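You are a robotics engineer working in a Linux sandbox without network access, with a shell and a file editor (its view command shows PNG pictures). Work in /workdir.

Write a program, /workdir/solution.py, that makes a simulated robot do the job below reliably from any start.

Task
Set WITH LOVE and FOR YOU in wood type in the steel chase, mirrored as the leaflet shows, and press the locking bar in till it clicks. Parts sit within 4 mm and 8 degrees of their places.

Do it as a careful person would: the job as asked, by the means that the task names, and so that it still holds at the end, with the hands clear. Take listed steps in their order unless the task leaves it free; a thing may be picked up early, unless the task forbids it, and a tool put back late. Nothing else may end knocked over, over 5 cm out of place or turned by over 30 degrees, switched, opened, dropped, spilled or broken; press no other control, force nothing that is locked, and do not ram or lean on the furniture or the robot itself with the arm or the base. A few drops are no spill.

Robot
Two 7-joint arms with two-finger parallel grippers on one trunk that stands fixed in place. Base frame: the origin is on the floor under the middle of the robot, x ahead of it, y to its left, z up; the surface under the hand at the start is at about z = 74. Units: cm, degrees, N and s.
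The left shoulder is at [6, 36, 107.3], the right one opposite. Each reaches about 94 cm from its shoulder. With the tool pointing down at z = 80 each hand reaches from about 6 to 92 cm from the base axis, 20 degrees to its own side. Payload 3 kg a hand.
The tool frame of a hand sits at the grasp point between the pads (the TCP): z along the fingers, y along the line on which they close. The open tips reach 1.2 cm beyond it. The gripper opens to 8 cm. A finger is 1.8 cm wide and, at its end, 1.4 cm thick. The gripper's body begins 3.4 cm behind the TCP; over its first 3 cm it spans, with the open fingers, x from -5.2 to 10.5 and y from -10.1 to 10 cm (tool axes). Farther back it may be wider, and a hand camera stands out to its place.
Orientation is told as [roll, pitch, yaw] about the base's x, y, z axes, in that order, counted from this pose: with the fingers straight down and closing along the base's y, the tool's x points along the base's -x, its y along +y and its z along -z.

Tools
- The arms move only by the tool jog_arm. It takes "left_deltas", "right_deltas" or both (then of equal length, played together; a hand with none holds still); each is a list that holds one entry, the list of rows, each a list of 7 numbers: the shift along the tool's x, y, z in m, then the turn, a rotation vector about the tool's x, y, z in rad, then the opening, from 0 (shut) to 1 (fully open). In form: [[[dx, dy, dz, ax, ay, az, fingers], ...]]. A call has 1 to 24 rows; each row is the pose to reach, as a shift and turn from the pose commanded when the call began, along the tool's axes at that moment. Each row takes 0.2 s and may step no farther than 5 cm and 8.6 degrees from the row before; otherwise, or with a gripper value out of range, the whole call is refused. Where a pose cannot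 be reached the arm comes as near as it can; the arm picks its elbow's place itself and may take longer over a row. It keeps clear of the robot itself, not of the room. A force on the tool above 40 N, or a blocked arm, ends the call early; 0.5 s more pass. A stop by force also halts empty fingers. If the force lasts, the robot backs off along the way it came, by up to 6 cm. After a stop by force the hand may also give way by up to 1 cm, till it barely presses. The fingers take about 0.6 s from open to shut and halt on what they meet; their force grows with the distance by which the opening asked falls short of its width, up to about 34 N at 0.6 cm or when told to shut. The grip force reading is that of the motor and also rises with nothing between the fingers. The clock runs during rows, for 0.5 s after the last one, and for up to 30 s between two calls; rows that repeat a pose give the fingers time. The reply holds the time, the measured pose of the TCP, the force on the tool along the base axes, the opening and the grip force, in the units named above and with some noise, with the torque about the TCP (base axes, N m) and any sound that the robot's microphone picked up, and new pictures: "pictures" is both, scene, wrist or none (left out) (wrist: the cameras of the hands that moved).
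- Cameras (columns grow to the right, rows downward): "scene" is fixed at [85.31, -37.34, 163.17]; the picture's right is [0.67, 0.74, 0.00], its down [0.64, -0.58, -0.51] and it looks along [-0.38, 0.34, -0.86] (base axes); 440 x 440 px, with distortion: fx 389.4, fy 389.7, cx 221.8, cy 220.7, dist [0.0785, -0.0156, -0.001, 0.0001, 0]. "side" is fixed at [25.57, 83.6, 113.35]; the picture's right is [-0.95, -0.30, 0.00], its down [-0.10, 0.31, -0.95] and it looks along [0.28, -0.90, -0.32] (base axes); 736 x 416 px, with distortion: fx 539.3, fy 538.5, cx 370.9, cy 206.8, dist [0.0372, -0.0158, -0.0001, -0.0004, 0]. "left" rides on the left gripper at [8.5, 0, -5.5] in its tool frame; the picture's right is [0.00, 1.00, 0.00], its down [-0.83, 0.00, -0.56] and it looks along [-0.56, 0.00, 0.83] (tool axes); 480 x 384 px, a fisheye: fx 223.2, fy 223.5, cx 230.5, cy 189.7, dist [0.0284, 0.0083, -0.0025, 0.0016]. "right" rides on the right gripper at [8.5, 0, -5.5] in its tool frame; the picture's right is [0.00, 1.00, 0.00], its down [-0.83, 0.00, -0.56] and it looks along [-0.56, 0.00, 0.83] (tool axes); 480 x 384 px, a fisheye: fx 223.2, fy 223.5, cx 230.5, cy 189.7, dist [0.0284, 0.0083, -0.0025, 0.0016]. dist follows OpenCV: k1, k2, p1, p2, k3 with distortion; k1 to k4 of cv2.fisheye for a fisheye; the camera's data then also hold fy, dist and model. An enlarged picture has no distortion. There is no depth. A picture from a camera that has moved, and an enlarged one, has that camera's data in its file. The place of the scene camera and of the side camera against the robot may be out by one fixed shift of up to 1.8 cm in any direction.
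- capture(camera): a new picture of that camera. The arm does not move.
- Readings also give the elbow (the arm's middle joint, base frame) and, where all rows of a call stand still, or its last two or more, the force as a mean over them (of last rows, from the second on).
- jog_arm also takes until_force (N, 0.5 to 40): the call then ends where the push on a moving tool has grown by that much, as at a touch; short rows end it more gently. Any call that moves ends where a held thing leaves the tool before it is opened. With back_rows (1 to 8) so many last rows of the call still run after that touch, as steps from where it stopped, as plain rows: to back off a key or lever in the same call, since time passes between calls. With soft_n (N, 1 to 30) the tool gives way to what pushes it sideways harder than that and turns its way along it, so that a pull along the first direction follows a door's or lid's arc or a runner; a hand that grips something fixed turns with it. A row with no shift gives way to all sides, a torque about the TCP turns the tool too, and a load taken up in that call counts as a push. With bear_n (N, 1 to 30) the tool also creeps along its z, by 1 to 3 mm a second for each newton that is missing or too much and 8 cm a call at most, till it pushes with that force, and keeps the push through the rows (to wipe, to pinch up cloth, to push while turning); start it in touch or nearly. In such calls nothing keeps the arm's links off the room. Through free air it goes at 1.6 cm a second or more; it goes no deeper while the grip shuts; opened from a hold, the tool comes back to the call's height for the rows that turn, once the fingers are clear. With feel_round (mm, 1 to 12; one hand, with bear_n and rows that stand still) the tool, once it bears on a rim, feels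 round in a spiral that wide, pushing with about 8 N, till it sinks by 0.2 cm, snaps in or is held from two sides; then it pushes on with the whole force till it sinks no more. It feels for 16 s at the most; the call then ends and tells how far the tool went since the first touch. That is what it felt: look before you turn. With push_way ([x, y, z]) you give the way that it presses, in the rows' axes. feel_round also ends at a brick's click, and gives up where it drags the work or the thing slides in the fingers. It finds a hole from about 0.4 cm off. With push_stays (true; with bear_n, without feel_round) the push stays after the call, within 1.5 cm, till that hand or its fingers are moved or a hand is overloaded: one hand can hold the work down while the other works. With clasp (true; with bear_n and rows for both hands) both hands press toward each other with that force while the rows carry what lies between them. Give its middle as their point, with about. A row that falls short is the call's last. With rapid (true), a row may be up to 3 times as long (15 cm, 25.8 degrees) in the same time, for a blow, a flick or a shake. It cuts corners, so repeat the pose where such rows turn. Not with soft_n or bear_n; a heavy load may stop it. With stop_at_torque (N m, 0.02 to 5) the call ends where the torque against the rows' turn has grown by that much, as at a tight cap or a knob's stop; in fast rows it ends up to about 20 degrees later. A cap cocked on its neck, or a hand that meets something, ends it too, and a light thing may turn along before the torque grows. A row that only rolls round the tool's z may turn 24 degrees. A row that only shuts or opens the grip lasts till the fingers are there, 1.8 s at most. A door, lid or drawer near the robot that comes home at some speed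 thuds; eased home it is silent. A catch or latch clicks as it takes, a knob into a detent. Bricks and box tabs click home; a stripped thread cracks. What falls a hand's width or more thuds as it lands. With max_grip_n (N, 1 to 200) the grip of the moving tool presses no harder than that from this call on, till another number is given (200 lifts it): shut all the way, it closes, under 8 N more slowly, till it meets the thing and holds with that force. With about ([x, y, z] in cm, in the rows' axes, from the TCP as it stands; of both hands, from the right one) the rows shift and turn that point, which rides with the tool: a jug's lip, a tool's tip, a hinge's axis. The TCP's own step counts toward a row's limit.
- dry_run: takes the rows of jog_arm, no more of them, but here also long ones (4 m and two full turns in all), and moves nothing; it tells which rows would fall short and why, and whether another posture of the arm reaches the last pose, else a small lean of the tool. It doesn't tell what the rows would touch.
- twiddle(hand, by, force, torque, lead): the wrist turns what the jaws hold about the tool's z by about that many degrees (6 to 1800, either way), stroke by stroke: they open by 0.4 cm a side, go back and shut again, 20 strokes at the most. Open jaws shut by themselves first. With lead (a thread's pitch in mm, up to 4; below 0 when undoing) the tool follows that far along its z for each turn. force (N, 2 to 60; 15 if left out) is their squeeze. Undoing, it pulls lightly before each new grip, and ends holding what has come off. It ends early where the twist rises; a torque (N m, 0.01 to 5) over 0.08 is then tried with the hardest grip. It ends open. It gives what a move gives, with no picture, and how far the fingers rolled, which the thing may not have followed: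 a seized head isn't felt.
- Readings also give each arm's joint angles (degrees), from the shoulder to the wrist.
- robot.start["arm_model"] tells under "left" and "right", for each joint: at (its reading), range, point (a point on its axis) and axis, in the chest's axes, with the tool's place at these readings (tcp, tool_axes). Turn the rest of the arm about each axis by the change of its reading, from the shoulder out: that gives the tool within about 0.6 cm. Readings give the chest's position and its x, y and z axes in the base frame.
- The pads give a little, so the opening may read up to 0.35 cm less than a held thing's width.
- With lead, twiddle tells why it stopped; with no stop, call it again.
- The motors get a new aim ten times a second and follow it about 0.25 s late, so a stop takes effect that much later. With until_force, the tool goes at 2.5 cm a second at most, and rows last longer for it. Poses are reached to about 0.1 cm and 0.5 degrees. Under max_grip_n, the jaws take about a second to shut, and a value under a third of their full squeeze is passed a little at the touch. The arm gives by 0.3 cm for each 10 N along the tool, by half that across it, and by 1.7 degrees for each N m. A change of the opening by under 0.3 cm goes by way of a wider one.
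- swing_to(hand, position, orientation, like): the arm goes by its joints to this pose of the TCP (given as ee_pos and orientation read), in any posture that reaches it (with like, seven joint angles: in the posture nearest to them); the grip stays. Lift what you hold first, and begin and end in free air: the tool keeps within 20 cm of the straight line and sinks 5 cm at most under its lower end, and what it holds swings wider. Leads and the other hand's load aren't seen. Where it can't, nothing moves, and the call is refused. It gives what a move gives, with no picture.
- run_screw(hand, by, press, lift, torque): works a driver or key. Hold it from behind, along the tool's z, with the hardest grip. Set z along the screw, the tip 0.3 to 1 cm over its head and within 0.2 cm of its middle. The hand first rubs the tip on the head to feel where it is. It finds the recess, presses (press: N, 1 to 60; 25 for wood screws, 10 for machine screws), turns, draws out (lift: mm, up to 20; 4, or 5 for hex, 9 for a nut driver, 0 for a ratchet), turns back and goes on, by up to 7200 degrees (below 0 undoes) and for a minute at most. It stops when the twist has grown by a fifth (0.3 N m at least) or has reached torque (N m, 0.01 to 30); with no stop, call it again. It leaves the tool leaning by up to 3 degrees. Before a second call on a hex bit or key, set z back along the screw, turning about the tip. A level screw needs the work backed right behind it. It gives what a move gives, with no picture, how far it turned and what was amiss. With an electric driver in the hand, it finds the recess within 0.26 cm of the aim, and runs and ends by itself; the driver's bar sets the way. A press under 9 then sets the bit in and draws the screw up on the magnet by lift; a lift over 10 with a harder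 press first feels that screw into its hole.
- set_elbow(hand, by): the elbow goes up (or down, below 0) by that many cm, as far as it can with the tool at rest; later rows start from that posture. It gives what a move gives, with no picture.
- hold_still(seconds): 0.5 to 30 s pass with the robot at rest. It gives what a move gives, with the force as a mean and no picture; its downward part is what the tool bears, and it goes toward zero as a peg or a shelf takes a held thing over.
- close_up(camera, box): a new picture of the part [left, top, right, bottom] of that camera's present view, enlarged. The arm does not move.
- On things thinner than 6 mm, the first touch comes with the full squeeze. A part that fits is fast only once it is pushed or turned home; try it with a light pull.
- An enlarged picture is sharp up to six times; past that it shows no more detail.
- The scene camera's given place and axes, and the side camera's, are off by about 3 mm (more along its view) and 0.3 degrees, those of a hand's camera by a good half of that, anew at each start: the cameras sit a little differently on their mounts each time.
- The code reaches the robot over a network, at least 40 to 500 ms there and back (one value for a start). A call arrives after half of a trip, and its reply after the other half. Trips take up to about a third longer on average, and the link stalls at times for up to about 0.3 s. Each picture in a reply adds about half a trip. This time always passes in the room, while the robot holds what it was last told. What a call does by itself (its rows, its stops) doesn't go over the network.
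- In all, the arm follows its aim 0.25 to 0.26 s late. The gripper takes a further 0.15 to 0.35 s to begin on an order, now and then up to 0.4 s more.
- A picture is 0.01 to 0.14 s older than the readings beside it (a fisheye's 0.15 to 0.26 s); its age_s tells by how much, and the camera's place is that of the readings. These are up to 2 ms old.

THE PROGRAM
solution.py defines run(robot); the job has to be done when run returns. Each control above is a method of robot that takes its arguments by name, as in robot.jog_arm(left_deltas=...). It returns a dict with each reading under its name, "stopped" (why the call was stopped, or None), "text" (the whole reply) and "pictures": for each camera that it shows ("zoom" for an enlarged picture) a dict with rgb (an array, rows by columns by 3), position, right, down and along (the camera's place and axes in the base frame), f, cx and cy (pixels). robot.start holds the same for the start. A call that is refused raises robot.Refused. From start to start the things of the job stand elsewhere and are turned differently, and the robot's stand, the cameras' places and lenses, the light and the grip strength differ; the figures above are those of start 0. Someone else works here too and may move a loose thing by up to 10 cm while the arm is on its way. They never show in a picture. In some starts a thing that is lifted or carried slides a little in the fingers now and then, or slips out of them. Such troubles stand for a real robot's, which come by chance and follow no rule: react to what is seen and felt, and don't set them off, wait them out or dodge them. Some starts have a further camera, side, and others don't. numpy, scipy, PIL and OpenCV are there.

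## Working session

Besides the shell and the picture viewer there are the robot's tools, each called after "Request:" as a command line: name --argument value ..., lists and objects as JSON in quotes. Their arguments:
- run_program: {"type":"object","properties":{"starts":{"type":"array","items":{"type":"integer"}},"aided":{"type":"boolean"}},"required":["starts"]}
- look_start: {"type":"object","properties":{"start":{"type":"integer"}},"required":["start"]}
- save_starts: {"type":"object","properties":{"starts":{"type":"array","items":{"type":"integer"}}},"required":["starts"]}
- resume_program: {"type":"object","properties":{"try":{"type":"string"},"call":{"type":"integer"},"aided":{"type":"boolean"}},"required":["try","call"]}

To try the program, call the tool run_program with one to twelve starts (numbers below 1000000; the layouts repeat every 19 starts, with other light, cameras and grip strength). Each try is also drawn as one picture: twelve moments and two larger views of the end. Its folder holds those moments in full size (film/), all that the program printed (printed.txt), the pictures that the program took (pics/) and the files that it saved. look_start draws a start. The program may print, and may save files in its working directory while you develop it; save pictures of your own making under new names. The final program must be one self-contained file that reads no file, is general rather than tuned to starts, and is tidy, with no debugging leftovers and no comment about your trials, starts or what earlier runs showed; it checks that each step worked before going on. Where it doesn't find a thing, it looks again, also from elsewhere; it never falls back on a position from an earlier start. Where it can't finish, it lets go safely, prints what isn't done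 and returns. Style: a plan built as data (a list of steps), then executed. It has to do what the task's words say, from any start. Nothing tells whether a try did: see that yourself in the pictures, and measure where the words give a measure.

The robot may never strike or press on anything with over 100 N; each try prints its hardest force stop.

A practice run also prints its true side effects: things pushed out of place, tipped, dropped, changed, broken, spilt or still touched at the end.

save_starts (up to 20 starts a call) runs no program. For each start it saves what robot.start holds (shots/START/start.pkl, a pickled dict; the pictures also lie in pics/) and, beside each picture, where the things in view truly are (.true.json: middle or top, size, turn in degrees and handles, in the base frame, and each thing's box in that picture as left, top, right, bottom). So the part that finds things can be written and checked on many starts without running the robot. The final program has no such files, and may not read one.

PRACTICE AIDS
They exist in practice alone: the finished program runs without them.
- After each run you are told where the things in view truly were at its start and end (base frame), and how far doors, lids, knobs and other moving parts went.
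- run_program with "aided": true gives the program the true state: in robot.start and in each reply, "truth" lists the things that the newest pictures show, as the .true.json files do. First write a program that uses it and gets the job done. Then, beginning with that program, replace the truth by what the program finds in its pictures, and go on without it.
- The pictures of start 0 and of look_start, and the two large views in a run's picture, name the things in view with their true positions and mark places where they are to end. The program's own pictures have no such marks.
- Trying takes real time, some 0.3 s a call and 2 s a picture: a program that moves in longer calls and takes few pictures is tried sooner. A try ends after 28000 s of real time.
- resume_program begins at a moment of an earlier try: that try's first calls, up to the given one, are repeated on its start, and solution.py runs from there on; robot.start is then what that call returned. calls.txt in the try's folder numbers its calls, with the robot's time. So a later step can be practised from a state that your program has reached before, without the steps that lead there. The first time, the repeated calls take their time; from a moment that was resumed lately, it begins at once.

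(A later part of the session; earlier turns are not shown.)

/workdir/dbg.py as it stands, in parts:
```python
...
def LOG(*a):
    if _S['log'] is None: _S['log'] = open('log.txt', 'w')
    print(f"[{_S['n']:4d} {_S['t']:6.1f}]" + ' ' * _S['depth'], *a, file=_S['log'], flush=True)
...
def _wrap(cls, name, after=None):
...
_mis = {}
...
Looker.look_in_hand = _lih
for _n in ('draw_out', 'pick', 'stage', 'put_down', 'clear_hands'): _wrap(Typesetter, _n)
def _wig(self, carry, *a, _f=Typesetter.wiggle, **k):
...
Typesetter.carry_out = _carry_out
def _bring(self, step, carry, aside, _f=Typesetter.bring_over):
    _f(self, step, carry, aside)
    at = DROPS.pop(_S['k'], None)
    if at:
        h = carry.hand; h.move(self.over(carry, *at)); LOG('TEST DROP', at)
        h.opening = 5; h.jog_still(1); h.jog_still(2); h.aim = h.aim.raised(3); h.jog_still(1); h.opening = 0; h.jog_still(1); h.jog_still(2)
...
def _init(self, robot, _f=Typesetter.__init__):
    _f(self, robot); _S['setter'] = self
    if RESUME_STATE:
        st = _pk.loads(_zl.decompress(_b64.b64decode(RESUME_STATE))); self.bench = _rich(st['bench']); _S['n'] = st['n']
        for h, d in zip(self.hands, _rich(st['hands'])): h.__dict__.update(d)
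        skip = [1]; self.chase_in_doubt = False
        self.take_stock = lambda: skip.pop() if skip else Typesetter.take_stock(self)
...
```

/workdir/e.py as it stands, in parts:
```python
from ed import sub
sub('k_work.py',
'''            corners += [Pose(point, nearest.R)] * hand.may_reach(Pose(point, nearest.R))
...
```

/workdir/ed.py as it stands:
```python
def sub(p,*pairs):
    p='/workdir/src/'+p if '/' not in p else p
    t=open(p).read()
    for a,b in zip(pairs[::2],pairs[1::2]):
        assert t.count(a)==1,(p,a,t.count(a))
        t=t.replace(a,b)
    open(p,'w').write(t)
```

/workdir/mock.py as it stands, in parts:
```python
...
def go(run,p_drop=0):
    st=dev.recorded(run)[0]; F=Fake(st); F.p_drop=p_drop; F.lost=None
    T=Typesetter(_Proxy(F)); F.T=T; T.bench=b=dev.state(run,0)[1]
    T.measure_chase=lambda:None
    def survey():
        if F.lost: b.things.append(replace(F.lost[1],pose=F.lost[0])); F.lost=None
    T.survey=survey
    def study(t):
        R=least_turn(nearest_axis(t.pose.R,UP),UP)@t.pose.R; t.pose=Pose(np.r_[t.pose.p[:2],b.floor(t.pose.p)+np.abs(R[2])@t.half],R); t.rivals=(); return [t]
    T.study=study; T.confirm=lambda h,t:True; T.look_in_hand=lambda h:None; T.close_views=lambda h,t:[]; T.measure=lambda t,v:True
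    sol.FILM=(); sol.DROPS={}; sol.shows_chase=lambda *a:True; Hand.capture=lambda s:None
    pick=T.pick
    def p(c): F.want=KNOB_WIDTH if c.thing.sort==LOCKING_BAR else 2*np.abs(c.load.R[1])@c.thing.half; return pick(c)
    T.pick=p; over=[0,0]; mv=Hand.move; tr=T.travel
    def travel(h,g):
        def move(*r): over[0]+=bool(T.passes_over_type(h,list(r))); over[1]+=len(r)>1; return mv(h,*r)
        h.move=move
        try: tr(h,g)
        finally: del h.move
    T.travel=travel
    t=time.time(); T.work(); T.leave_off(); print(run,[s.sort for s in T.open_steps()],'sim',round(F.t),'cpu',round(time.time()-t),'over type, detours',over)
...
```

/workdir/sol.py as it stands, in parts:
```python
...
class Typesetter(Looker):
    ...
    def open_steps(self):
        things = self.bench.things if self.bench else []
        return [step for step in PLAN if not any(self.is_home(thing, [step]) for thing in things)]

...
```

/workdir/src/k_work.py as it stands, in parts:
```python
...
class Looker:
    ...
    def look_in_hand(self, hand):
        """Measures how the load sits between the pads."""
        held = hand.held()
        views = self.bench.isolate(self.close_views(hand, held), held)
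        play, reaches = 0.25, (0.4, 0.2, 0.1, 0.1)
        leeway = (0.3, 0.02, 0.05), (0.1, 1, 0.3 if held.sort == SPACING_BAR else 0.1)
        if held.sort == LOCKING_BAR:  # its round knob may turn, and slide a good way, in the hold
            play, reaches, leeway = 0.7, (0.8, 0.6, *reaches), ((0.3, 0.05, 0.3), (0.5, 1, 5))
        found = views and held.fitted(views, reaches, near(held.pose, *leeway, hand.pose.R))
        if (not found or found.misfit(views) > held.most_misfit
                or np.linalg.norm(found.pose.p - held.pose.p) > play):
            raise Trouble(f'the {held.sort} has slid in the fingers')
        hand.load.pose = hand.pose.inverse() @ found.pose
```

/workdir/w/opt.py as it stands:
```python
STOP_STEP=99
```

```bash
cd /workdir && export OMP_NUM_THREADS=1 && python3 - <<'E'
from ed import sub
sub('k_work.py','((0.3, 0.05, 0.3), (0.5, 1, 5))','((0.3, 0.05, 0.3), (0.2, 1, 5))')
sub('./dbg.py','''def _bring(self, step, carry, aside, _f=Typesetter.bring_over):
    _f(self, step, carry, aside)''','''def _bring(self, step, carry, _f=Typesetter.bring_over):
    _f(self, step, carry)''',"; self.chase_in_doubt = False","",
"for _n in ('draw_out', 'pick',","_wrap(Typesetter, 'look_into_place', lambda s, r, st: LOG('=', st not in s.open_steps(), _mis['all'][-6:]))\nfor _n in ('draw_out', 'pick',")
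sub('./mock.py',"T.measure=lambda t,v:True","Bench.measure=lambda s,t,v:t in s.things")
E
python3 build.py dbg.py w/opt.py && (python3 mock.py 012_start6 016_start24 & python3 mock.py 012_start9:0.03; wait); cat plansim.py | head -40
```

```text
Trouble: the W slipped out of the fingers.
Trouble: the space slipped out of the fingers.
Trouble: the L slipped out of the fingers.
Trouble: the O slipped out of the fingers.
Trouble: the O slipped out of the fingers.
Trouble: the O slipped out of the fingers.
Trouble: the U slipped out of the fingers.
012_start9 [] sim 1062 cpu 6 over type, detours [0, 7]
012_start6 [] sim 806 cpu 5 over type, detours [0, 6]
016_start24 [] sim 791 cpu 5 over type, detours [0, 6]
from dev import *
import sol,sys,time,pickle,os
from sol import *
def sim(bench,st,verbose=True):
    class Rb: start=st
    T=Typesetter(Rb); T.bench=bench; out=[]
    T.reaches=lambda h,g: all(h.may_reach(p) for p in g)
    T.survey=lambda: None; T.study=lambda t: None
    last={}
    def pick(c):
        bench.things.remove(c.thing); last['c']=c; return True
    def put_down(h,target):
        c=last['c']; t=c.thing; R=least_turn(nearest_axis(target.R,UP),UP)@target.R
        n=Block(t.sort,Pose(np.r_[target.p[:2],bench.chase.p[2]-MAT_BELOW+np.abs(R[2])@t.half],R),is_staged=True); bench.things.append(n)
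        lean=lambda p:round(np.degrees(np.arcsin(p.R[2,0])))
        out.append(f"({t.sort}{'' if t.upright else '_'}>{'' if n.upright else '_'} b{c.load.p[2]:.1f}"+(f" {lean(c.take)},{lean(c.leave)})" if lean(c.take) or abs(lean(c.leave))>3 else ')'))
    def draw_out(bar):
        w=next(ways_to_draw(bench,T.hands,bar,PLAN[0]),None)
        if w is None: return False
        bar.pose=bar.pose.shifted(w); out.append(f'(draw {w.round(1)})'); return True
    T.draw_out=draw_out
    T.pick=pick; T.put_down=put_down
    for step in PLAN:
        try: c=T.fetch(step)
        except Trouble as e: out.append(f'!!{e}'); continue
        bench.things.append(replace(c.thing,pose=c.target)); out.append(step.sort[:2])
    return out
def bench_of(s):
    f=f'w/bench{s}.pkl'
    if not os.path.exists(f):
        V,ch,E=cached(s); b=Bench(ch,None); wide=[v for v in V if v.fisheye is not None and v.tag[0]=='S']
        b.mat,b.table=find_mat_and_table(wide,ch)
        b.leaflet=Slab(Pose(ch.p+(15.1 if s!=2 else 12.5,0 if s!=2 else 5,-2.1),turn('y',-60))@Pose(np.array([16,0,0.3-8])),LEAFLET_HALF)
        b.add_bars(wide); b.add_blocks(wide,[v for v in V if v.fisheye is None],b.grid()); pickle.dump(b,open(f,'wb'))
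    return pickle.load(open(f,'rb'))
if __name__=='__main__':
    for a in sys.argv[1:]:
        if '_' in a: b=state(a,0)[1]; b.things=[t for t in b.things if abs(b.chase.into(t.pose.p)[1])<51]; st=recorded(a)[0]
        else: b=bench_of(int(a)); st=pickle.load(open(f'shots/{a}/start.pkl','rb'))
        t=time.time(); n=len(b.things); o=sim(b,st); print(a,n,len(b.lumps),f'{time.time()-t:.0f}s',' '.join(o),flush=True)
```

```bash
cd /workdir; cp -r src w/bak/src_017
```

```text
(no output)
```

Request:
run_program --starts '[12,13,14,15,16,17,18,43,45,46,48]'

```text
start 12: the program ran to its end; ended at 1818 s after 1333 calls; force stops 0; side effects: none; picture: runs/017_start12/film.png
truly, at the start (base frame, cm): spacing bar middle [47.7, 7.5, 75.5], turned 101.0 degrees; letter w block middle [58.7, 37.2, 75.2], turned -151.0 degrees; letter i block middle [37.3, 2.3, 75.2], turned -56.0 degrees; letter t block middle [50.3, -15.6, 76.1], turned 133.0 degrees; letter h block middle [71.4, 26.2, 75.1], turned 6.0 degrees; space block middle [35.9, -2.0, 75.0], turned 0.0 degrees; letter l block middle [67.6, -17.3, 76.1], turned 135.0 degrees; letter o block middle [70.4, 8.3, 75.2], turned 179.0 degrees; letter v block middle [64.1, -24.4, 76.1], turned 50.0 degrees; letter e block middle [70.7, 4.4, 75.2], turned 80.0 degrees; heart block middle [62.8, -36.8, 75.2], turned 31.0 degrees; letter f block middle [70.6, -5.4, 74.9], turned 46.0 degrees; letter o block middle [37.8, 13.8, 75.2], turned -179.0 degrees; letter r block middle [36.8, 21.7, 75.2], turned 162.0 degrees; space block middle [70.4, -11.7, 75.0], turned 51.0 degrees; letter y block middle [40.9, 26.4, 76.1], turned 35.0 degrees
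truly, at the end (base frame, cm): spacing bar middle [57.2, 0.6, 75.8], turned 90.0 degrees; letter w block middle [59.3, -7.1, 76.4], turned -90.0 degrees; letter i block middle [59.3, -4.9, 76.4], turned 90.0 degrees; letter t block middle [59.3, -3.2, 76.4], turned -90.0 degrees; letter h block middle [59.3, -1.1, 76.4], turned -90.0 degrees; space block middle [59.3, 0.7, 76.2], turned 90.0 degrees; letter l block middle [59.3, 2.3, 76.4], turned -90.0 degrees; letter o block middle [55.0, 4.2, 76.4], turned 90.0 degrees; letter v block middle [59.2, 6.6, 76.4], turned -90.0 degrees; letter e block middle [59.2, 8.8, 76.4], turned -90.0 degrees; heart block middle [55.1, 8.8, 76.4], turned -90.0 degrees; letter f block middle [55.1, -5.7, 76.4], turned -90.0 degrees; letter o block middle [55.0, -3.6, 76.4], turned -90.0 degrees; letter r block middle [55.0, -1.5, 76.4], turned -90.0 degrees; space block middle [55.1, 0.3, 76.2], turned 90.0 degrees; letter y block middle [55.0, 2.0, 76.4], turned -90.0 degrees
solution.py:2137: RuntimeWarning: invalid value encountered in arcsin
  if isinstance(o, Pose): return f'{o.p} yaw{heading(o.R[:,1])-90:.1f} lean{np.degrees(np.arcsin(o.R[2,0])):.1f} roll{np.degrees(np.arcsin(o.R[2,1])):.1f}'
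Both lines are set and locked.

start 13: the program ran to its end; ended at 1385 s after 1063 calls; force stops 0; side effects: none; picture: runs/017_start13/film.png
truly, at the start (base frame, cm): spacing bar middle [47.9, -4.5, 75.5], turned -89.0 degrees; letter w block middle [45.4, 21.7, 76.1], turned -136.0 degrees; letter i block middle [61.8, -28.5, 76.1], turned 14.0 degrees; letter t block middle [58.3, -33.2, 76.1], turned 106.0 degrees; letter h block middle [38.0, 27.5, 75.2], turned -147.0 degrees; space block middle [41.6, -40.0, 75.0], turned -36.0 degrees; letter l block middle [70.0, -34.0, 75.2], turned 14.0 degrees; letter o block middle [70.5, 0.5, 75.2], turned 41.0 degrees; letter v block middle [53.3, -21.0, 76.1], turned -24.0 degrees; letter e block middle [50.1, 30.1, 75.2], turned 55.0 degrees; heart block middle [48.6, -17.5, 76.1], turned 76.0 degrees; letter f block middle [45.3, -22.3, 76.1], turned -124.0 degrees; letter o block middle [61.4, 12.3, 76.1], turned -84.0 degrees; letter r block middle [70.9, 22.5, 75.2], turned 122.0 degrees; space block middle [36.1, -33.7, 75.0], turned -76.0 degrees; letter y block middle [37.8, 14.3, 75.2], turned -172.0 degrees
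truly, at the end (base frame, cm): spacing bar middle [57.3, -4.5, 75.8], turned -90.0 degrees; letter w block middle [59.4, -12.1, 76.4], turned -90.0 degrees; letter i block middle [59.4, -9.8, 76.4], turned 90.0 degrees; letter t block middle [59.4, -8.2, 76.4], turned -90.0 degrees; letter h block middle [59.4, -6.1, 76.4], turned -90.0 degrees; space block middle [55.0, -4.6, 76.2], turned -90.0 degrees; letter l block middle [59.4, -2.6, 76.4], turned -90.0 degrees; letter o block middle [55.1, -0.7, 76.4], turned 90.0 degrees; letter v block middle [59.4, 1.7, 76.4], turned -90.0 degrees; letter e block middle [59.4, 3.9, 76.4], turned -90.0 degrees; heart block middle [55.1, 3.8, 76.4], turned -90.0 degrees; letter f block middle [55.2, -10.6, 76.4], turned -90.0 degrees; letter o block middle [55.0, -8.5, 76.4], turned -90.0 degrees; letter r block middle [55.1, -6.4, 76.4], turned -90.0 degrees; space block middle [59.4, -4.3, 76.2], turned 90.0 degrees; letter y block middle [55.0, -2.9, 76.4], turned -90.0 degrees
Trouble: the spacing bar slipped out of the fingers.
Trouble: the F is not where it was.
Both lines are set and locked.

start 14: the program ran to its end; ended at 1266 s after 989 calls; force stops 0; side effects: none; picture: runs/017_start14/film.png
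truly, at the start (base frame, cm): spacing bar middle [42.9, 0.5, 75.5], turned -89.0 degrees; letter w block middle [33.2, 19.4, 75.2], turned -5.0 degrees; letter i block middle [61.9, 5.7, 76.1], turned 109.0 degrees; letter t block middle [56.4, -37.1, 75.2], turned 158.0 degrees; letter h block middle [47.4, 34.3, 75.1], turned -119.0 degrees; space block middle [38.4, -34.0, 75.0], turned -25.0 degrees; letter l block middle [44.0, -28.7, 76.1], turned 39.0 degrees; letter o block middle [66.3, 26.7, 75.2], turned 153.0 degrees; letter v block middle [69.3, -25.4, 75.2], turned 175.0 degrees; letter e block middle [66.4, -9.4, 75.3], turned -106.0 degrees; heart block middle [32.8, -9.1, 75.2], turned 20.0 degrees; letter f block middle [31.6, 7.7, 75.2], turned 12.0 degrees; letter o block middle [31.5, 0.5, 75.2], turned 108.0 degrees; letter r block middle [36.1, 27.4, 76.1], turned -120.0 degrees; space block middle [39.3, -12.8, 75.9], turned -96.0 degrees; letter y block middle [55.3, 15.2, 76.1], turned -2.0 degrees
truly, at the end (base frame, cm): spacing bar middle [52.3, 0.5, 75.8], turned -90.0 degrees; letter w block middle [54.3, -7.2, 76.4], turned -90.0 degrees; letter i block middle [54.3, -4.9, 76.4], turned 90.0 degrees; letter t block middle [54.3, -3.2, 76.4], turned -90.0 degrees; letter h block middle [54.3, -1.1, 76.4], turned -90.0 degrees; space block middle [50.2, 0.3, 76.2], turned 90.0 degrees; letter l block middle [54.3, 2.4, 76.4], turned -90.0 degrees; letter o block middle [54.3, 4.5, 76.4], turned 90.0 degrees; letter v block middle [54.3, 6.7, 76.4], turned -90.0 degrees; letter e block middle [54.3, 8.8, 76.4], turned -90.0 degrees; heart block middle [50.1, 8.8, 76.4], turned -90.0 degrees; letter f block middle [50.1, -5.6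, 76.4], turned -90.0 degrees; letter o block middle [50.2, 4.2, 76.4], turned 90.0 degrees; letter r block middle [50.2, -1.4, 76.4], turned -90.0 degrees; space block middle [54.3, 0.7, 76.2], turned -90.0 degrees; letter y block middle [50.1, 2.1, 76.4], turned -90.0 degrees
Both lines are set and locked.

start 15: the program ran to its end; ended at 1310 s after 972 calls; force stops 0; side effects: none; picture: runs/017_start15/film.png
truly, at the start (base frame, cm): spacing bar middle [41.9, -11.2, 75.5], turned -89.0 degrees; letter w block middle [60.1, 22.1, 76.1], turned -45.0 degrees; letter i block middle [64.9, -16.5, 74.6], turned -49.0 degrees; letter t block middle [55.6, -38.3, 75.0], turned 104.0 degrees; letter h block middle [43.4, 23.3, 76.1], turned -24.0 degrees; space block middle [39.2, -26.5, 75.9], turned 125.0 degrees; letter l block middle [45.4, -40.9, 75.2], turned 9.0 degrees; letter o block middle [65.4, 12.3, 75.2], turned -118.0 degrees; letter v block middle [31.6, -18.8, 75.2], turned -65.0 degrees; letter e block middle [44.9, 12.6, 76.1], turned 8.0 degrees; heart block middle [36.3, -39.8, 75.2], turned -140.0 degrees; letter f block middle [74.5, -30.5, 75.2], turned 78.0 degrees; letter o block middle [39.7, 31.7, 75.2], turned -90.0 degrees; letter r block middle [54.3, 11.5, 76.1], turned 68.0 degrees; space block middle [39.2, -32.7, 75.9], turned 59.0 degrees; letter y block middle [44.3, 31.3, 75.2], turned -171.0 degrees
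truly, at the end (base frame, cm): spacing bar middle [52.4, -4.5, 75.8], turned -90.0 degrees; letter w block middle [54.5, -12.2, 76.4], turned -90.0 degrees; letter i block middle [54.5, -9.9, 76.4], turned -90.0 degrees; letter t block middle [54.5, -8.2, 76.4], turned -90.0 degrees; letter h block middle [54.5, -6.1, 76.4], turned -90.0 degrees; space block middle [54.5, -4.3, 76.2], turned 90.0 degrees; letter l block middle [54.5, -2.7, 76.4], turned -90.0 degrees; letter o block middle [50.3, -0.7, 76.4], turned 90.0 degrees; letter v block middle [54.5, 1.6, 76.4], turned -90.0 degrees; letter e block middle [54.5, 3.8, 76.4], turned -90.0 degrees; heart block middle [50.3, 3.7, 76.4], turned -90.0 degrees; letter f block middle [50.2, -10.7, 76.4], turned -90.0 degrees; letter o block middle [50.3, -8.5, 76.4], turned -90.0 degrees; letter r block middle [50.2, -6.4, 76.4], turned -90.0 degrees; space block middle [50.3, -4.6, 76.2], turned 90.0 degrees; letter y block middle [50.3, -2.9, 76.4], turned -90.0 degrees
Both lines are set and locked.

start 16: the program ran to its end; ended at 1073 s after 884 calls; force stops 0; side effects: none; picture: runs/017_start16/film.png
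truly, at the start (base frame, cm): spacing bar middle [40.2, -2.3, 75.5], turned 89.0 degrees; letter w block middle [52.7, -14.5, 76.1], turned 176.0 degrees; letter i block middle [34.8, -19.5, 76.1], turned -96.0 degrees; letter t block middle [34.6, -34.1, 75.2], turned -100.0 degrees; letter h block middle [60.7, 12.4, 75.2], turned -51.0 degrees; space block middle [55.1, -24.5, 75.9], turned 162.0 degrees; letter l block middle [48.7, -28.0, 76.1], turned -132.0 degrees; letter o block middle [57.4, -0.4, 76.1], turned -152.0 degrees; letter v block middle [54.6, -36.0, 75.2], turned -123.0 degrees; letter e block middle [31.5, 26.9, 76.1], turned -68.0 degrees; heart block middle [28.4, -11.1, 75.2], turned -44.0 degrees; letter f block middle [27.4, -16.3, 75.2], turned -152.0 degrees; letter o block middle [40.6, 36.9, 75.2], turned -148.0 degrees; letter r block middle [57.0, 28.3, 76.1], turned -113.0 degrees; space block middle [61.5, -21.7, 75.0], turned 3.0 degrees; letter y block middle [62.7, 26.5, 75.2], turned 48.0 degrees
truly, at the end (base frame, cm): spacing bar middle [47.2, 0.5, 75.8], turned 90.0 degrees; letter w block middle [49.3, -7.2, 76.4], turned -90.0 degrees; letter i block middle [49.3, -4.9, 76.4], turned -90.0 degrees; letter t block middle [49.3, -3.3, 76.4], turned -90.0 degrees; letter h block middle [49.3, -1.2, 76.4], turned -90.0 degrees; space block middle [49.3, 0.6, 76.2], turned -90.0 degrees; letter l block middle [49.3, 2.3, 76.4], turned -90.0 degrees; letter o block middle [49.3, 4.3, 76.4], turned -90.0 degrees; letter v block middle [49.3, 6.6, 76.4], turned -90.0 degrees; letter e block middle [49.3, 8.8, 76.4], turned -90.0 degrees; heart block middle [45.1, 8.8, 76.4], turned -90.0 degrees; letter f block middle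 [45.1, -5.7, 76.4], turned -90.0 degrees; letter o block middle [45.1, 4.2, 76.4], turned -90.0 degrees; letter r block middle [45.1, -1.5, 76.4], turned -90.0 degrees; space block middle [45.1, 0.2, 76.2], turned 90.0 degrees; letter y block middle [45.1, 2.0, 76.4], turned -90.0 degrees
Both lines are set and locked.

start 17: the program ran to its end; ended at 1416 s after 1058 calls; force stops 0; side effects: none; picture: runs/017_start17/film.png
truly, at the start (base frame, cm): spacing bar middle [37.9, 0.5, 75.5], turned -89.0 degrees; letter w block middle [61.0, 3.2, 75.3], turned -110.0 degrees; letter i block middle [26.6, -23.0, 75.2], turned -158.0 degrees; letter t block middle [41.1, -22.8, 76.1], turned -57.0 degrees; letter h block middle [28.1, 9.1, 75.2], turned -65.0 degrees; space block middle [36.5, -33.3, 75.0], turned 44.0 degrees; letter l block middle [28.9, -34.3, 75.2], turned 25.0 degrees; letter o block middle [51.5, 37.8, 75.2], turned -59.0 degrees; letter v block middle [52.3, -27.4, 76.1], turned 37.0 degrees; letter e block middle [32.4, -12.4, 76.1], turned -146.0 degrees; heart block middle [36.3, -19.3, 76.1], turned -126.0 degrees; letter f block middle [26.8, -12.0, 75.2], turned 129.0 degrees; letter o block middle [57.8, 11.3, 76.1], turned -123.0 degrees; letter r block middle [37.9, 28.0, 76.1], turned 36.0 degrees; space block middle [28.1, -0.4, 75.0], turned -99.0 degrees; letter y block middle [54.7, 24.3, 76.1], turned 106.0 degrees
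truly, at the end (base frame, cm): spacing bar middle [47.3, 0.5, 75.8], turned -90.0 degrees; letter w block middle [49.3, -7.2, 76.4], turned -90.0 degrees; letter i block middle [49.3, -4.9, 76.4], turned -90.0 degrees; letter t block middle [49.3, -3.2, 76.4], turned -90.0 degrees; letter h block middle [49.3, -1.1, 76.4], turned -90.0 degrees; space block middle [49.3, 0.7, 76.2], turned 90.0 degrees; letter l block middle [49.3, 2.4, 76.4], turned -90.0 degrees; letter o block middle [49.3, 4.4, 76.4], turned -90.0 degrees; letter v block middle [49.3, 6.7, 76.4], turned -90.0 degrees; letter e block middle [49.3, 8.8, 76.4], turned -90.0 degrees; heart block middle [45.1, -7.7, 76.4], turned -90.0 degrees; letter f block middle [45.2, -5.7, 76.4], turned -90.0 degrees; letter o block middle [45.1, 4.1, 76.4], turned -90.0 degrees; letter r block middle [45.2, -1.5, 76.4], turned -90.0 degrees; space block middle [45.1, 0.2, 76.2], turned 90.0 degrees; letter y block middle [45.1, 2.0, 76.4], turned -90.0 degrees
Both lines are set and locked.

start 18: the program ran to its end; ended at 1688 s after 1349 calls; force stops 0; side effects: none; picture: runs/017_start18/film.png
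truly, at the start (base frame, cm): spacing bar middle [49.5, 15.9, 75.5], turned -6.0 degrees; letter w block middle [48.8, 26.1, 76.1], turned -92.0 degrees; letter i block middle [38.7, -14.9, 76.1], turned 164.0 degrees; letter t block middle [65.2, -12.4, 75.2], turned -119.0 degrees; letter h block middle [51.4, 37.0, 75.2], turned -16.0 degrees; space block middle [31.8, -2.3, 75.0], turned 119.0 degrees; letter l block middle [49.7, -28.3, 76.1], turned -31.0 degrees; letter o block middle [31.6, 26.8, 75.2], turned 162.0 degrees; letter v block middle [48.5, -35.9, 75.2], turned 85.0 degrees; letter e block middle [33.4, 21.4, 75.2], turned -27.0 degrees; heart block middle [47.1, -23.2, 76.1], turned -106.0 degrees; letter f block middle [62.6, -35.5, 75.2], turned -60.0 degrees; letter o block middle [65.9, 16.6, 75.2], turned -96.0 degrees; letter r block middle [66.4, 25.3, 75.2], turned 34.0 degrees; space block middle [36.8, -30.2, 75.9], turned -143.0 degrees; letter y block middle [33.5, 15.4, 75.2], turned -110.0 degrees
truly, at the end (base frame, cm): spacing bar middle [52.2, 0.4, 75.8], turned -90.0 degrees; letter w block middle [54.3, -7.2, 76.4], turned -90.0 degrees; letter i block middle [54.3, -4.9, 76.4], turned -90.0 degrees; letter t block middle [54.3, -3.3, 76.4], turned -90.0 degrees; letter h block middle [54.3, -1.2, 76.4], turned -90.0 degrees; space block middle [54.3, 0.6, 76.2], turned -90.0 degrees; letter l block middle [54.3, 2.3, 76.4], turned -90.0 degrees; letter o block middle [50.1, 4.2, 76.4], turned 90.0 degrees; letter v block middle [54.3, 6.6, 76.4], turned -90.0 degrees; letter e block middle [54.3, 8.8, 76.4], turned -90.0 degrees; heart block middle [50.2, 8.7, 76.4], turned -90.0 degrees; letter f block middle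 [50.1, -5.7, 76.4], turned -90.0 degrees; letter o block middle [50.1, -3.6, 76.4], turned 90.0 degrees; letter r block middle [50.1, -1.4, 76.4], turned -90.0 degrees; space block middle [50.1, 0.3, 76.2], turned -90.0 degrees; letter y block middle [50.1, 2.1, 76.4], turned -90.0 degrees
Trouble: the spacing bar slipped out of the fingers.
Trouble: the O does not go down into the chase.
Trouble: the space slipped out of the fingers.
Both lines are set and locked.

start 43: the program ran to its end; ended at 1491 s after 1225 calls; force stops 0; side effects: none; picture: runs/017_start43/film.png
truly, at the start (base frame, cm): spacing bar middle [52.9, 0.5, 75.5], turned -89.0 degrees; letter w block middle [63.8, 25.0, 76.1], turned -179.0 degrees; letter i block middle [43.7, -35.1, 75.2], turned 35.0 degrees; letter t block middle [59.1, -31.5, 75.7], turned -152.0 degrees; letter h block middle [73.0, 7.8, 76.1], turned -106.0 degrees; space block middle [42.1, -17.2, 75.0], turned -57.0 degrees; letter l block middle [67.8, -15.4, 76.1], turned -15.0 degrees; letter o block middle [72.4, -1.6, 76.1], turned 76.0 degrees; letter v block middle [69.1, -35.0, 75.2], turned 85.0 degrees; letter e block middle [69.9, 26.5, 76.1], turned 153.0 degrees; heart block middle [58.1, -35.9, 75.2], turned 32.0 degrees; letter f block middle [75.3, -27.4, 75.2], turned 12.0 degrees; letter o block middle [55.6, 17.4, 76.1], turned -137.0 degrees; letter r block middle [68.7, 37.9, 75.2], turned 38.0 degrees; space block middle [74.5, -35.6, 75.0], turned -10.0 degrees; letter y block middle [43.2, 21.0, 75.2], turned -61.0 degrees
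truly, at the end (base frame, cm): spacing bar middle [62.2, 0.5, 75.8], turned -90.0 degrees; letter w block middle [64.3, -7.1, 76.4], turned -90.0 degrees; letter i block middle [64.2, -4.9, 76.4], turned 90.0 degrees; letter t block middle [64.2, -3.2, 76.4], turned -90.0 degrees; letter h block middle [64.2, -1.1, 76.4], turned -90.0 degrees; space block middle [64.2, 0.7, 76.2], turned 90.0 degrees; letter l block middle [64.2, 2.4, 76.4], turned -90.0 degrees; letter o block middle [60.1, 4.3, 76.4], turned 90.0 degrees; letter v block middle [64.2, 6.6, 76.4], turned -90.0 degrees; letter e block middle [64.2, 8.9, 76.4], turned -90.0 degrees; heart block middle [60.1, 8.8, 76.4], turned -90.0 degrees; letter f block middle [60.1, -5.7, 76.4], turned -90.0 degrees; letter o block middle [64.2, 4.4, 76.4], turned -90.0 degrees; letter r block middle [60.0, -1.5, 76.4], turned -90.0 degrees; space block middle [60.1, 0.3, 76.2], turned 90.0 degrees; letter y block middle [60.1, 2.1, 76.4], turned -90.0 degrees
Trouble: the heart does not go down into the chase.
Both lines are set and locked.

start 45: the program ran to its end; ended at 1651 s after 1341 calls; force stops 0; side effects: none; picture: runs/017_start45/film.png
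truly, at the start (base frame, cm): spacing bar middle [52.9, 0.5, 75.5], turned -89.0 degrees; letter w block middle [43.7, 16.0, 75.6], turned 153.0 degrees; letter i block middle [42.9, -24.0, 75.2], turned -77.0 degrees; letter t block middle [75.7, -7.0, 75.0], turned -112.0 degrees; letter h block middle [63.0, 35.1, 75.2], turned 92.0 degrees; space block middle [77.7, -30.5, 75.0], turned -13.0 degrees; letter l block middle [47.1, -18.7, 76.1], turned 130.0 degrees; letter o block middle [47.8, 31.1, 76.1], turned 91.0 degrees; letter v block middle [72.1, -36.3, 75.2], turned -3.0 degrees; letter e block middle [70.9, 26.3, 76.1], turned -72.0 degrees; heart block middle [70.6, 13.9, 76.1], turned -85.0 degrees; letter f block middle [76.1, -0.9, 74.9], turned -15.0 degrees; letter o block middle [54.0, 22.8, 76.1], turned -53.0 degrees; letter r block middle [61.4, 21.2, 76.1], turned -91.0 degrees; space block middle [71.2, -25.4, 75.9], turned 145.0 degrees; letter y block middle [44.0, 25.4, 75.6], turned 120.0 degrees
truly, at the end (base frame, cm): spacing bar middle [62.3, 0.5, 75.8], turned -90.0 degrees; letter w block middle [64.4, -7.2, 76.4], turned -90.0 degrees; letter i block middle [64.4, -4.9, 76.4], turned 90.0 degrees; letter t block middle [64.4, -3.2, 76.4], turned -90.0 degrees; letter h block middle [64.4, -1.1, 76.4], turned -90.0 degrees; space block middle [60.2, 0.2, 76.2], turned 90.0 degrees; letter l block middle [64.3, 2.5, 76.4], turned -90.0 degrees; letter o block middle [60.1, -3.7, 76.4], turned 90.0 degrees; letter v block middle [64.3, 6.8, 76.4], turned -90.0 degrees; letter e block middle [64.3, 8.9, 76.4], turned -90.0 degrees; heart block middle [60.2, -7.7, 76.4], turned -90.0 degrees; letter f block middle [60.2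, -5.7, 76.4], turned -90.0 degrees; letter o block middle [64.3, 4.6, 76.4], turned -90.0 degrees; letter r block middle [60.2, -1.5, 76.4], turned -90.0 degrees; space block middle [64.3, 0.8, 76.2], turned -90.0 degrees; letter y block middle [60.1, 2.0, 76.4], turned -90.0 degrees
Trouble: the L has slid in the fingers.
Both lines are set and locked.

start 46: the program ran to its end; ended at 2824 s after 1607 calls; force stops 0; side effects: none; picture: runs/017_start46/film.png
truly, at the start (base frame, cm): spacing bar middle [31.4, 2.1, 74.6], turned -88.0 degrees; letter w block middle [60.1, 19.2, 76.1], turned 112.0 degrees; letter i block middle [32.6, -23.8, 75.2], turned -173.0 degrees; letter t block middle [58.5, -42.3, 75.0], turned -17.0 degrees; letter h block middle [65.4, 11.4, 75.1], turned -143.0 degrees; space block middle [65.8, -22.1, 75.0], turned 142.0 degrees; letter l block middle [43.4, -35.8, 76.1], turned -22.0 degrees; letter o block middle [43.4, 7.2, 76.1], turned -14.0 degrees; letter v block middle [45.7, -23.6, 76.1], turned 18.0 degrees; letter e block middle [65.3, -0.1, 75.2], turned -83.0 degrees; heart block middle [31.5, -15.6, 75.2], turned -35.0 degrees; letter f block middle [47.2, -36.5, 76.1], turned 173.0 degrees; letter o block middle [54.1, 24.4, 75.1], turned -66.0 degrees; letter r block middle [33.1, 20.1, 75.0], turned 92.0 degrees; space block middle [66.9, -34.5, 75.0], turned 129.0 degrees; letter y block middle [45.6, 14.4, 76.1], turned 90.0 degrees
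truly, at the end (base frame, cm): spacing bar middle [52.3, -9.4, 75.8], turned -90.0 degrees; letter w block middle [54.4, -17.2, 76.4], turned -90.0 degrees; letter i block middle [54.4, -14.9, 76.4], turned -90.0 degrees; letter t block middle [54.4, -13.3, 76.4], turned -90.0 degrees; letter h block middle [54.4, -11.2, 76.4], turned -90.0 degrees; space block middle [54.3, -9.4, 76.2], turned -90.0 degrees; letter l block middle [54.3, -7.7, 76.4], turned -90.0 degrees; letter o block middle [54.3, -5.7, 76.4], turned -90.0 degrees; letter v block middle [54.3, -3.5, 76.4], turned -90.0 degrees; letter e block middle [54.3, -1.3, 76.4], turned -90.0 degrees; heart block middle [50.1, -17.7, 76.4], turned -90.0 degrees; letter f block middle [50.1, -15.7, 76.4], turned -90.0 degrees; letter o block middle [50.1, -5.8, 76.4], turned 90.0 degrees; letter r block middle [50.1, -11.5, 76.4], turned -90.0 degrees; space block middle [50.1, -9.8, 76.2], turned -90.0 degrees; letter y block middle [50.1, -8.0, 76.4], turned -90.0 degrees
Trouble: the fingers met something on the way to the O.
solution.py:2137: RuntimeWarning: invalid value encountered in arcsin
  if isinstance(o, Pose): return f'{o.p} yaw{heading(o.R[:,1])-90:.1f} lean{np.degrees(np.arcsin(o.R[2,0])):.1f} roll{np.degrees(np.arcsin(o.R[2,1])):.1f}'
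Both lines are set and locked.

start 48: the program ran to its end; ended at 2591 s after 1916 calls; force stops 0; side effects: none; picture: runs/017_start48/film.png
truly, at the start (base frame, cm): spacing bar middle [44.5, -2.2, 75.5], turned 93.0 degrees; letter w block middle [33.3, 15.6, 75.2], turned -57.0 degrees; letter i block middle [59.2, -33.6, 75.2], turned -99.0 degrees; letter t block middle [67.3, -26.7, 75.2], turned 7.0 degrees; letter h block middle [57.2, 35.9, 75.2], turned 2.0 degrees; space block middle [32.5, 8.7, 75.0], turned 172.0 degrees; letter l block middle [47.8, -23.5, 76.1], turned 161.0 degrees; letter o block middle [55.3, 13.8, 76.1], turned -18.0 degrees; letter v block middle [36.6, -34.7, 75.2], turned -5.0 degrees; letter e block middle [40.0, 26.1, 76.1], turned -24.0 degrees; heart block middle [33.4, -22.2, 75.2], turned 149.0 degrees; letter f block middle [66.7, -4.5, 75.3], turned 89.0 degrees; letter o block middle [32.6, 28.3, 75.1], turned -165.0 degrees; letter r block middle [65.0, 30.0, 75.0], turned -175.0 degrees; space block middle [61.6, 2.0, 75.9], turned 157.0 degrees; letter y block middle [35.5, 36.4, 75.2], turned 14.0 degrees
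truly, at the end (base frame, cm): spacing bar middle [52.4, 0.5, 75.8], turned 90.0 degrees; letter w block middle [55.1, -7.2, 76.4], turned -90.0 degrees; letter i block middle [55.1, -4.9, 76.4], turned -90.0 degrees; letter t block middle [55.1, -3.3, 76.4], turned -90.0 degrees; letter h block middle [55.1, -1.2, 76.4], turned -90.0 degrees; space block middle [54.7, 0.6, 76.2], turned -90.0 degrees; letter l block middle [54.6, 2.3, 76.4], turned -90.0 degrees; letter o block middle [54.7, 4.3, 76.4], turned -90.0 degrees; letter v block middle [54.6, 6.5, 76.4], turned -90.0 degrees; letter e block middle [54.6, 8.7, 76.4], turned -90.0 degrees; heart block middle [50.3, -7.7, 76.4], turned -90.0 degrees; letter f block middle [50.3, -5.7, 76.4], turned -90.0 degrees; letter o block middle [38.4, 18.9, 76.1], turned 80.0 degrees; letter r block middle [50.3, -1.4, 76.4], turned -90.0 degrees; space block middle [41.3, 8.4, 75.9], turned -89.0 degrees; letter y block middle [35.5, 36.4, 75.2], turned 14.0 degrees
solution.py:2137: RuntimeWarning: invalid value encountered in arcsin
  if isinstance(o, Pose): return f'{o.p} yaw{heading(o.R[:,1])-90:.1f} lean{np.degrees(np.arcsin(o.R[2,0])):.1f} roll{np.degrees(np.arcsin(o.R[2,1])):.1f}'
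Trouble: the F is not where it was.
Trouble: the space has slid in the fingers.
Trouble: the space is not where it was.
Trouble: the space is not where it was.
Trouble: the space is not where it was.
Stopped: it found no way there; nothing moved.
Not in place: space, Y, O, U, heart, locking bar.
```

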